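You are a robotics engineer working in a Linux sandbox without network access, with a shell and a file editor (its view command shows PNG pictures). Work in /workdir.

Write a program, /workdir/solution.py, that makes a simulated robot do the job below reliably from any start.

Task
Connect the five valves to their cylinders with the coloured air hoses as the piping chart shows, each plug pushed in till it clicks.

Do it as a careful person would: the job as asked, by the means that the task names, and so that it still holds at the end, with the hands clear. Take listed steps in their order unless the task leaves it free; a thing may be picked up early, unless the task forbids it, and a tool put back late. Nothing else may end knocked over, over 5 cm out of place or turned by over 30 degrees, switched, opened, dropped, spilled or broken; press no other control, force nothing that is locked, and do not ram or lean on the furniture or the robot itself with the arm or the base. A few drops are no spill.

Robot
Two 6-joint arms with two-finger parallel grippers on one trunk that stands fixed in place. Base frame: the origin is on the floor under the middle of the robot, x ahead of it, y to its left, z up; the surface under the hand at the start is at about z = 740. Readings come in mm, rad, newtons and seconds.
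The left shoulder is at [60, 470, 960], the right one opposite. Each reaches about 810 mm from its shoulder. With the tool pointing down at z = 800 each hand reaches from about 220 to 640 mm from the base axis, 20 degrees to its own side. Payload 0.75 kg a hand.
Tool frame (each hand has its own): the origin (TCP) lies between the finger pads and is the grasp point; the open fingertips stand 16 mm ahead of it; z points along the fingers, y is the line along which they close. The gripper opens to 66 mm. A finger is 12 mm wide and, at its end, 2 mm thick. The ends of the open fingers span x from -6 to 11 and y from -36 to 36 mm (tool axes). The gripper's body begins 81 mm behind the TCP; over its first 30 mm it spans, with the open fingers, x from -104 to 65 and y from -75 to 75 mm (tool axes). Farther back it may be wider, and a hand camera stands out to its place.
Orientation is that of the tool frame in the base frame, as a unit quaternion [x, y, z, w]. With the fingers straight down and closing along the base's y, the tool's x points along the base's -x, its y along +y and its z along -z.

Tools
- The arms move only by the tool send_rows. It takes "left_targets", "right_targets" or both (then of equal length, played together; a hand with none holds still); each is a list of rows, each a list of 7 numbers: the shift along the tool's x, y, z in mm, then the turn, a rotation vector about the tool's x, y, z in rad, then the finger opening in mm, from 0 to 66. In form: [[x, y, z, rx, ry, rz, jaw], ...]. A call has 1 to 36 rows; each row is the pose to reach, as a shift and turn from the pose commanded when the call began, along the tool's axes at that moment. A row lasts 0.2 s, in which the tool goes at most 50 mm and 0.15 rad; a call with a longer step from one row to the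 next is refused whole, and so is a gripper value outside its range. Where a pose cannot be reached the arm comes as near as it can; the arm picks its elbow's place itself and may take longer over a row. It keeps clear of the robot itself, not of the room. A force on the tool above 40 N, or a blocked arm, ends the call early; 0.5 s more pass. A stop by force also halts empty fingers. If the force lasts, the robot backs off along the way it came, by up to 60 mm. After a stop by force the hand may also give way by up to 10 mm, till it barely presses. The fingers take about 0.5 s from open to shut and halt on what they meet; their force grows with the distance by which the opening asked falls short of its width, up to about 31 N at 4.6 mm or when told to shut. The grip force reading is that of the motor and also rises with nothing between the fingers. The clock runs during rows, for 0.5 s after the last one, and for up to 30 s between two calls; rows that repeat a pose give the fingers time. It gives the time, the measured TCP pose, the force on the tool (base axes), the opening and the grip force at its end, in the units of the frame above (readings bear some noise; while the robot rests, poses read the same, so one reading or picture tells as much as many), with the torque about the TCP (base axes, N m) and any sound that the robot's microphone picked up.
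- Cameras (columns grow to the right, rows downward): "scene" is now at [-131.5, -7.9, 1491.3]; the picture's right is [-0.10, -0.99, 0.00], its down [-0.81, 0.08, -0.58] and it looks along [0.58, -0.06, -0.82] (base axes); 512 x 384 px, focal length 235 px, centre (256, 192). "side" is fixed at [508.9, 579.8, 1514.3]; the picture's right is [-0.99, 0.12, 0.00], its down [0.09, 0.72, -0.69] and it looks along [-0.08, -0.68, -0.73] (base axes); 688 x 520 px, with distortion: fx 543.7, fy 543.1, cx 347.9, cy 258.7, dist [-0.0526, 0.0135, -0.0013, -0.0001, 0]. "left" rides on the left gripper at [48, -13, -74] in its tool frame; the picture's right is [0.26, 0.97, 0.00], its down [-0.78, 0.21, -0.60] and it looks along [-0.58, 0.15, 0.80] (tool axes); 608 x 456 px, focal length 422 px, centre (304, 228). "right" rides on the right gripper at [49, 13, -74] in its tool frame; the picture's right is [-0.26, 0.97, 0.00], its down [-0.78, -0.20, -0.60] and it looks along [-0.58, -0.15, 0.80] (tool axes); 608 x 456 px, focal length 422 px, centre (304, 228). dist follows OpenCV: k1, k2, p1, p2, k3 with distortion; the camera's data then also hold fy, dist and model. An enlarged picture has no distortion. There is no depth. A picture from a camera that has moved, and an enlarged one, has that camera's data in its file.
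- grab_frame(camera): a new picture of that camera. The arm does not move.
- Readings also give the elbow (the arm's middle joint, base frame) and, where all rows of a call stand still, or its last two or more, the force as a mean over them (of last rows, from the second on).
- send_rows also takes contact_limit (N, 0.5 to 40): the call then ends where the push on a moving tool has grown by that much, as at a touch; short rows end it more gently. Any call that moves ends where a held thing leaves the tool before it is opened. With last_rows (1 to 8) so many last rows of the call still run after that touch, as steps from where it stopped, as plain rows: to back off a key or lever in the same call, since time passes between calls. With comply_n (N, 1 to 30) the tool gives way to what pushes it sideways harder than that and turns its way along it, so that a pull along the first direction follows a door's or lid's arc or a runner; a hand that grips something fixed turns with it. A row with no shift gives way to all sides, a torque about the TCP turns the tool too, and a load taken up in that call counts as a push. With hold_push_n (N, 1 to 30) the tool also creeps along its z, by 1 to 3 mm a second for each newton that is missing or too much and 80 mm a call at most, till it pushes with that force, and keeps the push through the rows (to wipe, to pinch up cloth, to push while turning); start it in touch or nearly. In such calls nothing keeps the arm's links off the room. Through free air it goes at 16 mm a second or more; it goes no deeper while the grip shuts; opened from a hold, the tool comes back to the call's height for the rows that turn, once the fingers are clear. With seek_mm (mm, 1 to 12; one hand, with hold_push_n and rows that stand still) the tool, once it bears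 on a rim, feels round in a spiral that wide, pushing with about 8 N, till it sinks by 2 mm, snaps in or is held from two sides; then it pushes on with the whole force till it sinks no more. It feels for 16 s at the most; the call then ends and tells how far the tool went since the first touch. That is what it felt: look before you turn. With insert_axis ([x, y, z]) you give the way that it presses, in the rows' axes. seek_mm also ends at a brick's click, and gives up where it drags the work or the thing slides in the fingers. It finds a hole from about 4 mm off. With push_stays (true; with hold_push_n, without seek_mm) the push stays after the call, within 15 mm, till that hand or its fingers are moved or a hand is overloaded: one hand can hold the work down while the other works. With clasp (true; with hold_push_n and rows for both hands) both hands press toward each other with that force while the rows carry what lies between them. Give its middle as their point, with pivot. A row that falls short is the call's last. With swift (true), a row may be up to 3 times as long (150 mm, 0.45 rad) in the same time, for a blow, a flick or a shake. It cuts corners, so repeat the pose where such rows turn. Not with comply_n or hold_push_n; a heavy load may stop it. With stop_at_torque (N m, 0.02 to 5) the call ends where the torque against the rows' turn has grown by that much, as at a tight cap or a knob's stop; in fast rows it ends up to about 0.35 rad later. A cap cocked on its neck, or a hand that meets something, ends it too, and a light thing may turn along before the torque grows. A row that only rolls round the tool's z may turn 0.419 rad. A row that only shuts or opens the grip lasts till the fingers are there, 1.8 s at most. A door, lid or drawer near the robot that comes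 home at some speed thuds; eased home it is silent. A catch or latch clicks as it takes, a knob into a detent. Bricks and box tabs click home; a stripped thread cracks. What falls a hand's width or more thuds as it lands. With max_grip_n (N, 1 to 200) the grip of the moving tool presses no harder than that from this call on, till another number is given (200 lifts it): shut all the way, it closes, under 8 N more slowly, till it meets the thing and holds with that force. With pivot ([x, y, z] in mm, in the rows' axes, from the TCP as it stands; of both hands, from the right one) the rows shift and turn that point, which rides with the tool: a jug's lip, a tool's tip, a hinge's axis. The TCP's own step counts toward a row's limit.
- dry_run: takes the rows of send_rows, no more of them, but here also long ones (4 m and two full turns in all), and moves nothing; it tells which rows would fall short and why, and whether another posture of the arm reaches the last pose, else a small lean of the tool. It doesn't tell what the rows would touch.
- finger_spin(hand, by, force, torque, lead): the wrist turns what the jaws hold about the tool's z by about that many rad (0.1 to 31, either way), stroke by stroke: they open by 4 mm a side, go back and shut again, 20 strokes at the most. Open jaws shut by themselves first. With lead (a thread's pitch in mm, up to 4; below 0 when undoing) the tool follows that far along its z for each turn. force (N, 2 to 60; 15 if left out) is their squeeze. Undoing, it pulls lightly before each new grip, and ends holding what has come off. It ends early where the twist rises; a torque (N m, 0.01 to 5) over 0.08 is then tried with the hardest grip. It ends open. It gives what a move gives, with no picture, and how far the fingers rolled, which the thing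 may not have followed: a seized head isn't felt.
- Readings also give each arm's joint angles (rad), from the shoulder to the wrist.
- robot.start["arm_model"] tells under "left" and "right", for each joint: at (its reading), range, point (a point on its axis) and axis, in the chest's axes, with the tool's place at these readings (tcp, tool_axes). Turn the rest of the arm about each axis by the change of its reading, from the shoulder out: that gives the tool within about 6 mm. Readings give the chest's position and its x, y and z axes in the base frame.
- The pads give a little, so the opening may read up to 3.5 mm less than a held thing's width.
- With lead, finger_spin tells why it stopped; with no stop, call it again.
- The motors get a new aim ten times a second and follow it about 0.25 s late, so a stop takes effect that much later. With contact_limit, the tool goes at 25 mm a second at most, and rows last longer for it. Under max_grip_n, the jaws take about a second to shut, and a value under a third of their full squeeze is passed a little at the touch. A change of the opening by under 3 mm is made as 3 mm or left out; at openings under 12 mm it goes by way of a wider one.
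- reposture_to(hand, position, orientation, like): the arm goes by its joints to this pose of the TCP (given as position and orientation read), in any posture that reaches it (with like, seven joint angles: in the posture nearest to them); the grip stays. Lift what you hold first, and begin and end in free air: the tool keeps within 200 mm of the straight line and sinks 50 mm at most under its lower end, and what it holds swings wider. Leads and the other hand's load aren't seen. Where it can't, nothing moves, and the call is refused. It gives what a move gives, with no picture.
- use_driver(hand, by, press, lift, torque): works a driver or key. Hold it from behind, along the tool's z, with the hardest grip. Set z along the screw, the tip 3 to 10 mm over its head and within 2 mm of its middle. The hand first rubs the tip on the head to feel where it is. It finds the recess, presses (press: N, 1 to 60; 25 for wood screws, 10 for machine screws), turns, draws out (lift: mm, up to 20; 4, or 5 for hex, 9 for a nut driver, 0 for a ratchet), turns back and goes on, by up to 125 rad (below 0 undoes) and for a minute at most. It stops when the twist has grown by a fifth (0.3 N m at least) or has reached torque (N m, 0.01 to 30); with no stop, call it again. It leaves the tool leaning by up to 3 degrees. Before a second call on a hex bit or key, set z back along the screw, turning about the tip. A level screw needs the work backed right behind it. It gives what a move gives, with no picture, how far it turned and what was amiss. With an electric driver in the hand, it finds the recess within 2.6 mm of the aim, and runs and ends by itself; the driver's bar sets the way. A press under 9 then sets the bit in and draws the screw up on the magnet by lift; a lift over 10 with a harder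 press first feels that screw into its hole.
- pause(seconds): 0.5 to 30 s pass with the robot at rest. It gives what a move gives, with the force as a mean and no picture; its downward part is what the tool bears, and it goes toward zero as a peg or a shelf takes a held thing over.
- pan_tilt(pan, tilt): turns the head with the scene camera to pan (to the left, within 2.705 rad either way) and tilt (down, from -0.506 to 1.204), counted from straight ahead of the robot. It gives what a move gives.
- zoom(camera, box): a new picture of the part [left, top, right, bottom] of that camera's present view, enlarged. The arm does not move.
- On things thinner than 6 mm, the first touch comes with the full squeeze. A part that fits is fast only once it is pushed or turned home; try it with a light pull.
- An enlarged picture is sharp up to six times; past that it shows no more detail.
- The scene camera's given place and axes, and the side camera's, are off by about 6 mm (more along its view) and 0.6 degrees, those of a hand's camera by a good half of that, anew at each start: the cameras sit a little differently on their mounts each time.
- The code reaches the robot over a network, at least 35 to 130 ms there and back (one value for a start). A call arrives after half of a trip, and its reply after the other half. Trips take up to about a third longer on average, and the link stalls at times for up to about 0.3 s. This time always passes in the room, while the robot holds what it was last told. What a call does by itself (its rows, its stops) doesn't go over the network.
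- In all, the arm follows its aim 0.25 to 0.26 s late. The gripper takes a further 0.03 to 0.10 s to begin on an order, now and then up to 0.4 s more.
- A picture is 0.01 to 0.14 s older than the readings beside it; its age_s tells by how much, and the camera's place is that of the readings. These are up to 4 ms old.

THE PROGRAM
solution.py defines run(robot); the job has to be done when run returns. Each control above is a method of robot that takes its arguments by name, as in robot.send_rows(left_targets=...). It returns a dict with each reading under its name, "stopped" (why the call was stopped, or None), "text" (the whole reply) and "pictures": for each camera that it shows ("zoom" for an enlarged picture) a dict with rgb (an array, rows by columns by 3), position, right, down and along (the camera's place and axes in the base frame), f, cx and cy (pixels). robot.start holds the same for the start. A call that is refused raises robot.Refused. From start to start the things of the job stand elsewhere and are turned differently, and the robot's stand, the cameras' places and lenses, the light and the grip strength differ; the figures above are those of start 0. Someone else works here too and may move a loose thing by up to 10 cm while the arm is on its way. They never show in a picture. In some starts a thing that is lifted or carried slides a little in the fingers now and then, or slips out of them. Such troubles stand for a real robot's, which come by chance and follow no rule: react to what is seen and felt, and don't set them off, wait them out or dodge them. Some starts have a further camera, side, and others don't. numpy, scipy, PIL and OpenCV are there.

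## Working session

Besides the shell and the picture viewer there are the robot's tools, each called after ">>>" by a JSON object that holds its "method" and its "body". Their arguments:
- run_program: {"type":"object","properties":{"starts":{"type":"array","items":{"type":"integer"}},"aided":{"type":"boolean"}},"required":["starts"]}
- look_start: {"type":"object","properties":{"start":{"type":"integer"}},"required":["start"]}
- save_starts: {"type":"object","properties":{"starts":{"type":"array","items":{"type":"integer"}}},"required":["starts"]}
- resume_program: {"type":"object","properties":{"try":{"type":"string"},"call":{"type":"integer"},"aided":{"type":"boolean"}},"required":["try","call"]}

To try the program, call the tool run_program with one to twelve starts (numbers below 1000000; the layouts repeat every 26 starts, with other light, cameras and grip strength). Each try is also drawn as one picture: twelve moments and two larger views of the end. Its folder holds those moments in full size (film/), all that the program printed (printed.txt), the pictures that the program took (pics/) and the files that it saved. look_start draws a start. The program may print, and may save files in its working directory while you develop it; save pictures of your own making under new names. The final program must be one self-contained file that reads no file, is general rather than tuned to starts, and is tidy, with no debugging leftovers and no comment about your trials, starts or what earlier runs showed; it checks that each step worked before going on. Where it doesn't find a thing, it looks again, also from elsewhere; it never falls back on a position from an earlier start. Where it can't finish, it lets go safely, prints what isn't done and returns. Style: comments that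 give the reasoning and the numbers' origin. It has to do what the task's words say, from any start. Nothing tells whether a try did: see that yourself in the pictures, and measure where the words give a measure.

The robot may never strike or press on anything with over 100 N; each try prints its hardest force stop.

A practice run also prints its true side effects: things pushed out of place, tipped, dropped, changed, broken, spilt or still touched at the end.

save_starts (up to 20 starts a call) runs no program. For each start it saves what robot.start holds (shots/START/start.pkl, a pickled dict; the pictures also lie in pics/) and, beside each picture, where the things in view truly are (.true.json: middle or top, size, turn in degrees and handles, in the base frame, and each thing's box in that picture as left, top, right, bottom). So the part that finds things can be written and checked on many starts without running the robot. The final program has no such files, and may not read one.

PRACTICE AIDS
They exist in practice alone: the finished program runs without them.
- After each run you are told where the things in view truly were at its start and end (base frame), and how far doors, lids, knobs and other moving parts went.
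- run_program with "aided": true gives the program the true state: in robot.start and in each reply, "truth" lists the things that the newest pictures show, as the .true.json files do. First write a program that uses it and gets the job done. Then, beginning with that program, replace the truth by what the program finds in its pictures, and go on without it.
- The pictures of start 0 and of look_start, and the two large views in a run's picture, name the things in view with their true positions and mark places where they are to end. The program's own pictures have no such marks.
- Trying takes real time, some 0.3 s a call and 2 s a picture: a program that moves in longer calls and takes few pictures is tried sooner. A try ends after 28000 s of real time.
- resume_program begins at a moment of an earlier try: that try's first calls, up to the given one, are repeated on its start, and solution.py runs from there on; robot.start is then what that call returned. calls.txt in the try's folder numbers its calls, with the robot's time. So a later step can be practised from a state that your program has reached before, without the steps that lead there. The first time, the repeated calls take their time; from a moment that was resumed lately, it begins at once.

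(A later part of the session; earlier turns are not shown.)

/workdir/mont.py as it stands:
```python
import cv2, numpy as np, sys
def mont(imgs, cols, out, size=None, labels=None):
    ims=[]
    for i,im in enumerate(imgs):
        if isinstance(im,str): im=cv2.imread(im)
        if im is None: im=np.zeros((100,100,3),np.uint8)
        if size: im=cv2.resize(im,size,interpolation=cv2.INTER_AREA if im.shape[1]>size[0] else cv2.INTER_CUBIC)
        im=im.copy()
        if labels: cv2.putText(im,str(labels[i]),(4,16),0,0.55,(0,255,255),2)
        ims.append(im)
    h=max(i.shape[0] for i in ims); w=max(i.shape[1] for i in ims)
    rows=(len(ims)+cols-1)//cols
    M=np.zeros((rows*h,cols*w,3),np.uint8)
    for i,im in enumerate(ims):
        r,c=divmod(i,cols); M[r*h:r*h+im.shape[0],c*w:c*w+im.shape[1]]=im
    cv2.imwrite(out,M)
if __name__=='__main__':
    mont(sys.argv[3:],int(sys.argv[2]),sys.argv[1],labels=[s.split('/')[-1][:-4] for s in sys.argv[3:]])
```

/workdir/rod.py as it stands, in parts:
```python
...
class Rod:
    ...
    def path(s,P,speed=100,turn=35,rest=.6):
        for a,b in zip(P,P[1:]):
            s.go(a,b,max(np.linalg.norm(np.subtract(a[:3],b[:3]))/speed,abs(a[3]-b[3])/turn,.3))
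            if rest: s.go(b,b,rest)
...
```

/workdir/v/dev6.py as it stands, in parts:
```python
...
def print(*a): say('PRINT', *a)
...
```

```bash
cd /workdir && sed -n 1860,2302p solution.py
```

```text
        return way[1]

    def plug_in(self, step):
        """Brings the plug that has just been lifted to its port; only the latch's click counts as success."""
        hand, colour, port, clicks = step.hand, step.colour, step.port, self.robot.clicks
        hand.clarity = 0
        self.feel(hand, hand.look(), colour, True)
        roll = self.check_hold(hand, colour, port)
        if step.far is not None:
            self.pay_out(step)
        try:
            sighting = self.insert(hand, colour, port, roll)
        finally:
            if self.robot.clicks > clicks:
                self.clicked.add(port)
                self.seated.add(port)
                self.wedged.discard(port)
        self.leave_port(hand)
        if sighting:
            hand.learn(sighting)

    def press_home(self, step):
        """Pushes a plug up to the port's face again, harder if it has left its latch or has been pushed before."""
        hand, place = step.hand, self.grasp(step)[:3, 3]
        hand.held = centred(inverse(hand.pose()) @ frame(p=place))
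        most = MOST_PUSH if self.short[step.port] > 3.5 or self.earlier(step.colour, step.handle) else FIRM_PUSH
        self.push(hand, step.port, step.grip.roll, hand.aim - hand.q, most, most)
        hand.relax()
        self.leave_port(hand)

    @staticmethod
    def leave_port(hand):
        """Opens the fingers and draws them off the plug, back and up."""
        hand.held = None
        hand.set_jaw(OPENING - 3)
        T = hand.pose()
        hand.step_to(shifted(T, -14 * X + 14 * T[:3, :3] @ [-np.sin(LEAN), 0, -np.cos(LEAN)]))
        hand.step_to(shifted(T, -55 * X + 55 * Z))

    # ---- choosing what to do
    # Costs weigh the risks against each other. A degree of roll counts 1, a further step 40, a finger that
    # would land on another hose about 100, and the chance of losing a hose over the bench's edge 200 or more.

    def ports(self, colour):
        return [port for port, c in enumerate(self.colours) if c == colour]

    def empty_ports(self, colour):
        return [port for port in self.ports(colour) if port not in self.seated]

    def hoses_lacking(self, count):
        """The colours that have so many ports still empty."""
        return {colour for colour in COLOURS if len(self.empty_ports(colour)) == count}

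    def loose_ends(self, colour):
        """For each loose end of a hose: its plug (None if that does not show) and the hose's line from there."""
        line = self.survey.lines[colour]
        lines = [line, line[::-1]] if len(line) > 12 else []
        for port in self.seated.intersection(self.ports(colour)):
            lines = sorted(lines, key=lambda line: -np.linalg.norm(line[0] - PORT_Y[port] * Y))[:1]
        plugs = [None] * len(lines)
        for plug in self.survey.plugs[colour][::-1] if lines else []:
            for guess, truly in self.misjudged:
                if np.linalg.norm(apply(guess, 30 * X) - apply(plug, 30 * X)) < 5:
                    plug = truly
            plugs[np.argmin([np.linalg.norm(line[0] - plug[:3, 3]) for line in lines])] = plug
        return list(zip(plugs, lines))

    def crowding(self, colour, plug, margin=0.):
        """From 0 to 1 as other hoses come from just outside the open fingers to touching the sleeve.

        A connected hose may hang in the air, where the head camera misplaces it by some 8 mm.
        """
        room = min(self.survey.finger_room(plug, [c]) - 8 * (not self.empty_ports(c)) for c in COLOURS if c != colour)
        return np.clip((21 + margin - room) / (9 + margin), 0, 1)

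    def snags(self, colour, handle, place):
        """Whether the fingers, carrying a hose from its handle to a place, would drag a connected one along."""
        first, last = (apply(T, GRIP * X) for T in (handle, place))
        fixed = {self.colours[port] for port in self.seated} - {colour}
        above = {c for c in fixed if colour not in self.survey.over[c]}
        way = np.linspace(first, last, 12)
        way = way[np.linalg.norm(way - first, axis=1) > 20]
        return self.survey.near(last, fixed) < 26 or self.survey.near(way, above) < 20

    def low_ways(self, port):
        """The ways to a port with the hose trailing on the bench. Far from its shoulder an arm's weak waist yields."""
        rolls = [(port_roll(hand, PLAIN_HOLD, port), hand) for hand in self.hands]
        lever = lambda hand: abs(apply(hand.rack, PORT_Y[port] * Y)[1] - hand.arm.points[1, 1])
        return [(roll[0] + max(0, lever(hand) - 450) / 1.5, hand, None) for roll, hand in rolls if roll]

    def high_ways(self, colour, port, other):
        """The ways to a port that lay the hose out afresh, each with the best place for the other port's plug.

        A hand lays the hose to its own side. Were the other port not there too, the hose would have to cross itself.
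        """
        ways, second, survey = [], Goal(colour, other, self.low_ways(other)), self.survey
        for cost, hand, _ in (way for way in self.low_ways(port) if way[1].sign * (port - other) > 0):
            places = []
            for awkward, x, out in FAR_PLACES:
                far = np.array([x, PORT_Y[port] + hand.sign * out, LYING])
                plug = lying(far - 15 * X, hand.sign * 80 * DEG)  # it slides a little as it lands
                onward = self.direct(second, plug, 8)
                if onward and lowering(hand, PLAIN_HOLD, port, far, survey):
                    # Set down on a finished loop, the plug would stand on its nose.
                    propped = survey.near(apply(plug, np.outer(range(-70, 11, 10), X)), self.hoses_lacking(0)) < 18
                    awkward += max(0, 85 - survey.room(far)) + 40 * self.crowding(colour, plug, 35) + 200 * propped
                    places.append((onward.cost + awkward, far))
            ways += [(cost + c / 2, hand, far) for c, far in sorted(places, key=lambda place: place[0])[:1]]
        return ways

    def direct(self, goal, plug, spare=0.):
        """The step that takes a plug straight to its port, or None."""
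        steps, tried = [], [step.grip for step in self.earlier(goal.colour, plug)]
        for cost, hand, far in goal.ways:
            grip = best_grip(PLUGGING_GRIPS, hand, plug, self.survey, spare, tried)
            if grip:
                if far is not None:  # from the other side a hose is not drawn out first, but torn up under any loops
                    cost += max(0, 100 - hand.sign * plug[1, 3]) * (.7 if self.survey.over[goal.colour] else .2)
                steps.append(Step(cost + grip[0], goal.colour, goal.port, hand, grip[1], plug, far=far))
        return cheapest(steps)

    def laying(self, goal, handle, options, bare=False):
        """The step that lays a handle where it leaves a plug easy to grip for its port, or None.

        The options are (cost, place for the handle, where the plug then lies).
        """
        colour, port, ways = goal
        tried = [step.grip for step in self.earlier(colour, handle)]
        grips = [(cost + 30 * tried.count(grip), hand, grip)
                 for hand in self.hands for grip in (HOSE_GRIPS if bare else MOVING_GRIPS)
                 if (cost := grip.cost(hand, handle, self.survey)) is not None]
        grips = sorted(grips, key=lambda choice: choice[0])[:8]
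        options = [(cost + 100 * self.crowding(colour, plug, 12) + 600 * self.snags(colour, handle, place), place, plug)
                   for cost, place, plug in options if grips and place[0, 3] < -60
                   and abs(heading(plug)) < 115 * DEG and self.survey.room(plug[:3, 3], place[:3, 3]) > 60]
        easiest = min(way[0] for way in ways)
        for cost, place, plug in sorted(options, key=lambda option: option[0])[:120]:
            then = self.direct(goal, plug, 8)
            if then and then.cost < easiest + 40:
                for grip_cost, hand, grip in grips:
                    if grip.cost(hand, place, self.survey) is not None:
                        total = then.cost + 40 + cost / 2 + grip_cost
                        return Step(total, colour, port, hand, grip, handle, bare, place)
        return None

    def moving(self, goal, handle, ahead=0.):
        """The step that moves a plug by itself, or by a place on its hose that has the plug so many mm ahead."""
        # From a seated plug the hose runs straight for some 85 mm before it bends.
        anchors = [(-90, PORT_Y[port], LYING) for port in self.ports(goal.colour) if port in self.seated]
        reach, end = .88 * (HOSE_LENGTH - 85 - ahead), apply(handle, ahead * X)
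        least_way = min(35 + 20 * sum(step.port == goal.port for step in self.history), 100)
        line = self.survey.lines[goal.colour]
        tail = min(line[:13], line[:-14:-1], key=lambda piece: piece[0] @ handle[:3, 0])
        options, turns = [], range(-25, 26, 25) if ahead else range(-150, 151, 25)
        for x, dy, turn in itertools.product(range(-115, -221, -26), range(-240, 241, 40), turns):
            place = plug = lying((x, handle[1, 3] + dy), heading(handle) + turn * DEG)
            shift = place[:3, 3] - handle[:3, 3]
            onward = shift @ handle[:3, 0]
            if ahead:  # what is ahead of the fingers is pushed, or else trails after them
                way = unit(end + max(0, onward) * handle[:3, 0] - place[:3, 3])
                plug = lying(place[:3, 3] + ahead * way, bearing(way))
            if (np.linalg.norm(shift) > least_way
                    and all(.45 * reach < np.linalg.norm(place[:3, 3] - anchor) < reach for anchor in anchors)):
                # Turning is dear, since the hose springs most of the way back; and pushed, it buckles.
                pushed = max(0, -onward)
                cost = np.linalg.norm(shift) / 4 + abs(turn) + pushed / 4 + max(0, pushed - 80)
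                if pushed and not anchors:  # or else its other end slides on, and must stay on the bench
                    cost += 400 * (self.survey.room(tail[0] + pushed * unit(tail[0] - tail[-1])) < 25)
                options.append((cost, place, plug))
        return self.laying(goal, handle, options, ahead > 0)

    def sliding(self, goal, handle, line):
        """The step that slides a loose hose lengthwise by one plug, to free the other one at the start of `line`."""
        options = []
        for drawn in (-80, -55, 45, 70, 100, 140):
            along = drawn - hidden_length(line)
            i = int(np.clip(along / 5, 0, len(line) - 9))
            way = unit(line[i] - line[i + 8])
            plug = lying(line[i] - min(along, 0) * way, bearing(way))
            options.append((max(drawn / 4, -drawn / 2), handle @ frame(p=drawn * X), plug))
        step = self.laying(goal, handle, options)
        burden = 20 + 100 * self.crowding(goal.colour, handle) + self.repeats(goal.colour, handle, True)
        return step and step._replace(cost=step.cost + burden)

    def bare_handles(self, colour, line, indices):
        """Places at which a hand can grip a hose itself, as (cost, index in its line, handle)."""
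        for i in indices:
            handle = lying(line[i], bearing(line[i - 3] - line[i + 3])) @ frame(p=-GRIP * X)
            if any(best_grip(HOSE_GRIPS, hand, handle, self.survey) for hand in self.hands):
                # Near the rack a hose may hang in the air, where the head camera misplaces it.
                yield (150 * self.crowding(colour, handle, 5) + max(0, line[i, 0] + 60)
                       + self.repeats(colour, handle, True)), i, handle

    def tugging(self, goal, line):
        """The step that frees a plug by its hose: from under others, off the rack or up over the bench's edge."""
        handles = self.bare_handles(goal.colour, line, range(10, min(len(line) - 25, 50), 3))
        for cost, i, handle in sorted(handles, key=lambda h: h[0] + h[1])[:4]:
            step = self.moving(goal, handle, 5 * i + hidden_length(line))
            if step:
                return step._replace(cost=step.cost + cost + i + 40)
        return None

    def swinging(self, goal, line):
        """The step that lays a half connected hose out toward its empty port, wherever its plug is now."""
        steps = []
        for anchor in self.seated.intersection(self.ports(goal.colour)):
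            indices = range(max(4, len(line) - 66), len(line) - 36, 2)  # 180 to 330 mm from the port
            for cost, i, handle in self.bare_handles(goal.colour, line, indices):
                along = 5 * (len(line) - 1 - i) + np.linalg.norm(line[-1, :2] - (0, PORT_Y[anchor]))
                *via, place = quarter_turn(handle, anchor, np.sign(anchor - goal.port), along)
                cost += 170 + abs(along - 270) / 2 + 3 * max(0, 20 - self.survey.room(line[i]))
                for hand, grip in itertools.product(self.hands, HOSE_GRIPS):
                    costs = [grip.cost(hand, stop, self.survey) for stop in (handle, *via[:3], place)]
                    if None not in costs:
                        steps.append(Step(cost + max(costs), *goal[:2], hand, grip, handle, True, place, via))
        return cheapest(steps)

    def earlier(self, colour, handle):
        """The steps that have gripped a hose near a place before."""
        return [step for step in self.history
                if step.colour == colour and np.linalg.norm(step.handle[:3, 3] - handle[:3, 3]) < 25]

    def repeats(self, colour, handle, moves):
        """What it costs to grip a hose where a step of the same kind has gripped it before."""
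        return sum(80 for step in self.earlier(colour, handle) if (step.place is not None) == moves)

    def step_for(self, goal, ends, extra=0.):
        """The cheapest way to bring one of some ends to a port; roundabout ones are worked out only if they can win."""
        if not goal.ways:
            return None
        plugs, steps = [plug for plug, _ in ends if plug is not None], []
        for way, least, weight in ((self.direct, 0, 130), (self.moving, 40, 70)):
            for plug in plugs:
                burden = weight * self.crowding(goal.colour, plug) + self.repeats(goal.colour, plug, least > 0)
                if not any(step.cost < least + burden for step in steps) and (step := way(goal, plug)):
                    steps.append(step._replace(cost=step.cost + burden))
        if not any(step.cost < 110 for step in steps):
            steps += [way(goal, line) for _, line in ends for way in (self.tugging, self.swinging)]
            steps += [self.sliding(goal, plug, line) for (plug, _), (_, line) in itertools.permutations(ends, 2)
                      if plug is not None]
        step = cheapest(steps)
        extra += 50 * max(0, sum(earlier.port == goal.port for earlier in self.history) - 2)
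        return step and step._replace(cost=step.cost + extra)

    def pinned(self, step):
        """A step for a loose hose, made safe against the loose hoses on top of it, or else made dear.

        They would be lifted along and might fall off the bench. It is best to connect them first, but hoses
        that are twisted together cover each other; then the other hand holds one down during the lift.
        """
        covers = sorted(self.survey.over[step.colour] & self.hoses_lacking(2))
        pins, helper = [], next(hand for hand in self.hands if hand is not step.hand)
        for colour in covers if step.far is not None else []:
            line = self.survey.lines[colour]
            handles = [(130 * self.crowding(colour, plug) + self.repeats(colour, plug, False), plug, False)
                       for plug, _ in self.loose_ends(colour) if plug is not None]
            handles += [(cost + 60, handle, True)
                        for cost, _, handle in self.bare_handles(colour, line, range(10, len(line) - 10, 6))]
            for cost, handle, bare in handles:
                if helper.sign * (handle[1, 3] - step.handle[1, 3]) > 250:  # a gripper is 150 mm wide
                    if grip := best_grip(HOSE_GRIPS if bare else MOVING_GRIPS, helper, handle, self.survey):
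                        pins.append(Step(cost + grip[0], colour, None, helper, grip[1], handle, bare))
        pin = cheapest(pins)
        unheld = len(covers) - (pin is not None or step.place is not None)
        return step._replace(pin=pin, cost=step.cost + 200 * len(covers) + 400 * max(0, unheld))

    def first_step(self, colour):
        """The step that begins a loose hose.

        If no hand can lift it, it is drawn along the bench: each end to the port on its own side, or it would kink.
        """
        ports, ends = self.empty_ports(colour), self.loose_ends(colour)
        steps = [self.step_for(Goal(colour, port, self.high_ways(colour, port, other)), ends)
                 for port, other in (ports, ports[::-1])]
        if len(ends) == 2 and not any(step and step.cost < 220 for step in steps):
            ends.sort(key=lambda end: -end[1][0, 1])
            for port, end, side in zip(ports, ends, (1, -1)):
                # A hose whose other end lies straight before the port springs out over the bench's edge.
                risk = max(0, 300 - side * (PORT_Y[port] - end[1][-1, 1]))
                steps.append(self.step_for(Goal(colour, port, self.low_ways(port)), [end], 220 + risk))
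        return cheapest(map(self.pinned, filter(None, steps)))

    def second_step(self, colour, port):
        """The step that goes on with a half connected hose.

        Tugged or swung, it would sweep along a loose hose that it crosses at the bench's edge; that one goes first.
        """
        step = self.step_for(Goal(colour, port, self.low_ways(port)), self.loose_ends(colour), -200)
        if step and step.bare:
            line = self.survey.lines[colour]
            if self.survey.near(line[self.survey.value(self.survey.foreign, line) < 60], self.hoses_lacking(2)) < 10:
                return step._replace(cost=step.cost + 700)
        return step

    def regripping(self, port, short):
        """The step that grips a plug afresh which stands so many mm short of home; three tries are allowed."""
        plug, colour = shifted(seat(port), -short * X), self.colours[port]
        steps = [Step(cost + grip[0], colour, port, hand, grip[1], plug) for cost, hand, _ in self.low_ways(port)
                 if (grip := best_grip(PLUGGING_GRIPS, hand, plug, self.survey, -3))]
        return cheapest(steps) if len(self.earlier(colour, plug)) < 3 else None

    def next_step(self):
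        """The next step: a hose that is begun is finished, or else the easiest one is begun.

        The one nearest the rack comes first, since the others' loops would cover it, and close to the rack
        their plugs would shut it in for good. So does one that lies across many others.
        """
        if len(self.seated) == len(PORTS):
            return cheapest(itertools.starmap(self.regripping, self.short.items()))
        # A plug wedges where the latch begins, 5 mm short. A new grip takes off the strain that made it stick.
        if step := cheapest(self.regripping(port, 5) for port in self.wedged):
            return step
        self.wedged, steps = set(), []
        for colour in COLOURS:
            ports = self.empty_ports(colour)
            if len(ports) == 1:
                steps.append(self.second_step(colour, ports[0]))
            elif ports and (step := self.first_step(colour)):
                depth = -self.survey.lines[colour][:, 0].mean()
                begun = any(earlier.colour == colour and earlier.port is not None for earlier in self.history[-1:])
                under = sum(colour in self.survey.over[c] for c in self.hoses_lacking(2))
                steps.append(step._replace(cost=step.cost + depth - 5 * max(0, 80 - depth) - 120 * begun - 60 * under))
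        return cheapest(steps)

    # ---- doing it

    def recover(self, step):
        """After a setback: takes the force off, and lays down what the hand holds."""
        hand = step.hand
        with contextlib.suppress(Setback):
            hand.relax()
        if step.port in self.seated | self.wedged:
            with contextlib.suppress(Setback):
                return self.leave_port(hand)
        if hand.held is not None and hand.gap > .6:
            if np.linalg.norm(self.tip(hand, step.port)) < 90:
                with contextlib.suppress(Setback):
                    hand.step_to(shifted(hand.pose(), -20 * X))
            for place in [p for p in self.refuges if step.grip.cost(hand, p, self.survey, -4) is not None][:2]:
                with contextlib.suppress(Setback):
                    return self.lay_down(step, place)
        with contextlib.suppress(Setback):
            self.let_go(step)

    def carry_out(self, step):
        """Does one step. Whatever comes of it, both hands end empty and parked."""
        doing, self.pin, seated = step.pin, step.pin, len(self.seated)
        try:
            if self.pin:
                self.grasp(self.pin)
            doing = step
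            if step.port in self.seated:
                self.press_home(step)
            elif step.place is None:
                self.take(step)
                self.plug_in(step)
            else:
                self.take(step)
                self.lay_down(step, step.place, step.via)
        except TROUBLES as setback:
            print('Setback with the %s hose: %s' % (doing.colour, setback))
            self.recover(doing)
        if len(self.seated) == seated:
            self.history.append(doing)
        self.unpin()
        self.park(doing.hand)

    def check_ports(self):
        """Looks at the bench afresh. A port counts as empty again if it looks so and its hose bears that out."""
        survey = self.survey = Survey(self.bench_views(), self.camera)
        self.seated, filled = set(self.clicked), self.clicked | self.wedged
        for port in filled:
            colour = self.colours[port]
            astray = (len(survey.plugs[colour]) > len(set(self.ports(colour)) - filled)
                      or survey.near(np.array([-10, PORT_Y[port], LYING]), [colour]) > 30)
            if astray and not survey.shows_plug(port, colour):
                self.seated.discard(port)
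                self.wedged.discard(port)
        survey.seated = self.seated
        self.short = self.standing_out() if len(self.seated) == len(PORTS) else {}

    def standing_out(self):
        """The ports whose plug is not quite home, with the mm that it lacks; a pull on its hose does that.

        Enlarged to the full, the head camera tells it to 0.3 mm once the error common to all ten is taken off.
        """
        row = list(itertools.product((-190, 150), (PORT_Y[0] + 40, PORT_Y[-1] - 40), (0,)))
        views = zoom_tiles(self.robot, self.whole, apply(self.whole.pose @ self.survey.T, row))
        depths = [plug_depth(views, colour, self.survey.T @ seat(port)) for port, colour in enumerate(self.colours)]
        return {port: short for port, short in enumerate(np.median(depths) - depths) if short > 1.1}

    def work(self):
        """Looks, chooses a step and does it, over and over, so that whatever has moved or slipped is seen."""
        for hand in self.hands:
            hand.reposture(self.parking(hand))
        if not self.look_round():
            raise Setback('the rack or the chart cannot be made out')
        for hand in self.hands:
            if not self.calibrate(hand):
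                raise Setback('the %s hand does not see the rack' % hand.side)
        for _ in range(MOST_STEPS):
            self.check_ports()
            if step := self.next_step():
                self.carry_out(step)
            elif len(self.seated) == len(PORTS):
                for port, short in self.short.items():
                    print('The plug in %s has clicked, but stays %.0f mm short of home.' % (PORTS[port], short))
                return
            elif not self.look_round():
                raise Setback('no loose plug can be seen or reached')
        self.check_ports()


def hidden_length(line):
    """How much of a hose is missing from its line, as when an end hangs over the bench's edge."""
    return np.clip(HOSE_LENGTH - 5 * len(line), 0, 180)


def cheapest(steps):
    return min(filter(None, steps), key=lambda step: step.cost, default=None)


def next_try(misses):
    """The likeliest place of the bore (y, z), given where the tip has met the face.

    The bore is mostly within a millimetre of where it is seen, and takes a tip from about that far off.
    """
    places = np.mgrid[-4:4.1:.25, -4:4.1:.25].reshape(2, -1).T
    odds = (1 + (places ** 2).sum(1) / 1.5) ** -2
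    for miss in misses:
        odds *= 1 - .85 * np.exp(-(((places - miss) ** 2).sum(1) / .9) ** 2)
    return places[cv2.GaussianBlur(odds.reshape(33, 33), (0, 0), 2).argmax()]


def run(robot):
    """Does the job, and prints what is left undone."""
    job = Job(robot)
    try:
        job.work()
    except TROUBLES as setback:
        print('Stopped: %s' % setback)
    empty = [name for port, name in enumerate(PORTS) if port not in job.seated]
    print('Not connected: ' + ', '.join(empty) if empty else 'All ten plugs have clicked into their ports.')
```

```bash
cd /workdir && python3 - <<'E'
import glob,os
for r in ('040_start285','041_start320'):
    calls=[l.split() for l in open(f'runs/{r}/calls.txt')]
    pics=sorted(glob.glob(f'runs/{r}/pics/*.png'))
    pics=[p for p in pics if not os.path.basename(p).startswith('000')]
    pc=[c for c in calls if c[3] in('grab_frame','zoom')]
    print(r,' '.join(f"{os.path.basename(p)[:-4]}@{float(c[1]):.0f}" for p,c in list(zip(pics,pc))[15:75]))
E
```

```text
040_start285 039_zoom@55 040_zoom@55 041_zoom@56 044_left@64 046_left@66 071_zoom@94 072_zoom@94 073_zoom@94 076_left@104 078_left@107 093_left@119 107_left@156 112_left@160 116_left@162 136_zoom@185 137_zoom@186 138_zoom@186 141_left@193 143_left@195 159_left@210 162_left@216 167_left@220 170_left@222 191_zoom@246 192_zoom@246 193_zoom@246 196_right@254 198_right@256 207_right@264 220_right@303 225_right@307 228_right@309 247_zoom@332 248_zoom@332 249_zoom@332 252_right@341 254_right@343 263_right@352 265_right@359 271_right@363 274_right@365 294_zoom@389 295_zoom@390 296_zoom@390 298_left@398 300_left@400 323_left@421 334_left@458 339_left@462 342_left@464 353_left@474 358_left@479 361_left@481 380_zoom@505 381_zoom@505 382_zoom@505 384_left@512 386_left@515 396_left@523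 398_left@529
041_start320 039_zoom@48 040_zoom@48 041_zoom@48 044_left@55 046_left@56 074_zoom@87 075_zoom@87 076_zoom@87 079_left@96 081_left@98 095_left@110 109_left@146 115_left@150 118_left@152 141_zoom@180 142_zoom@180 143_zoom@180 145_left@186 147_left@188 157_left@197 160_left@203 165_left@207 168_left@210 189_zoom@234 190_zoom@234 191_zoom@234 194_right@240 196_right@242 205_right@251 218_right@289 223_right@293 226_right@295 237_right@305 242_right@310 245_right@312 256_right@322 261_right@326 264_right@328 282_zoom@351 283_zoom@351 284_zoom@351 287_right@358 289_right@360 298_right@369 300_right@376 306_right@380 309_right@382 330_zoom@409 331_zoom@409 332_zoom@409 334_left@416 337_left@418 354_zoom@444 355_zoom@444 356_zoom@444 358_left@453 360_left@456 379_zoom@484 380_zoom@484 381_zoom@484
```

```bash
cd /workdir && P=runs/040_start285/pics; Q=runs/041_start320/pics; python3 mont.py v/a.png 4 $P/040_zoom.png $P/046_left.png $P/072_zoom.png $P/078_left.png $Q/040_zoom.png $Q/046_left.png $Q/075_zoom.png $Q/081_left.png; python3 -c "
import cv2; a=cv2.imread('v/a.png'); cv2.imwrite('v/a.png', cv2.resize(a,None,fx=1700/a.shape[1],fy=1700/a.shape[1],interpolation=cv2.INTER_AREA))"; python3 - <<'E'
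import glob,os
r='041_start320'
calls=[l.split() for l in open(f'runs/{r}/calls.txt')]
pics=sorted(glob.glob(f'runs/{r}/pics/*.png'))
pics=[p for p in pics if not os.path.basename(p).startswith('000')]
pc=[c for c in calls if c[3] in('grab_frame','zoom')]
print(r,' '.join(f"{os.path.basename(p)[:-4]}@{float(c[1]):.0f}" for p,c in list(zip(pics,pc))[75:115]))
E
```

```text
041_start320 384_left@495 386_left@497 400_right@515 402_right@518 411_right@526 426_right@576 432_right@581 435_right@583 453_zoom@607 454_zoom@607 455_zoom@607 458_right@615 460_right@617 469_right@626 471_right@632 476_right@636 479_right@638 499_zoom@664 500_zoom@664 501_zoom@664 503_right@672 505_right@674 515_right@684 526_right@721 531_right@726 534_right@728 554_zoom@754 555_zoom@754 556_zoom@754 559_right@763 561_right@765 569_right@773 571_right@779 576_right@784 579_right@786 599_zoom@810 600_zoom@810 601_zoom@810 603_left@819 605_left@821
```

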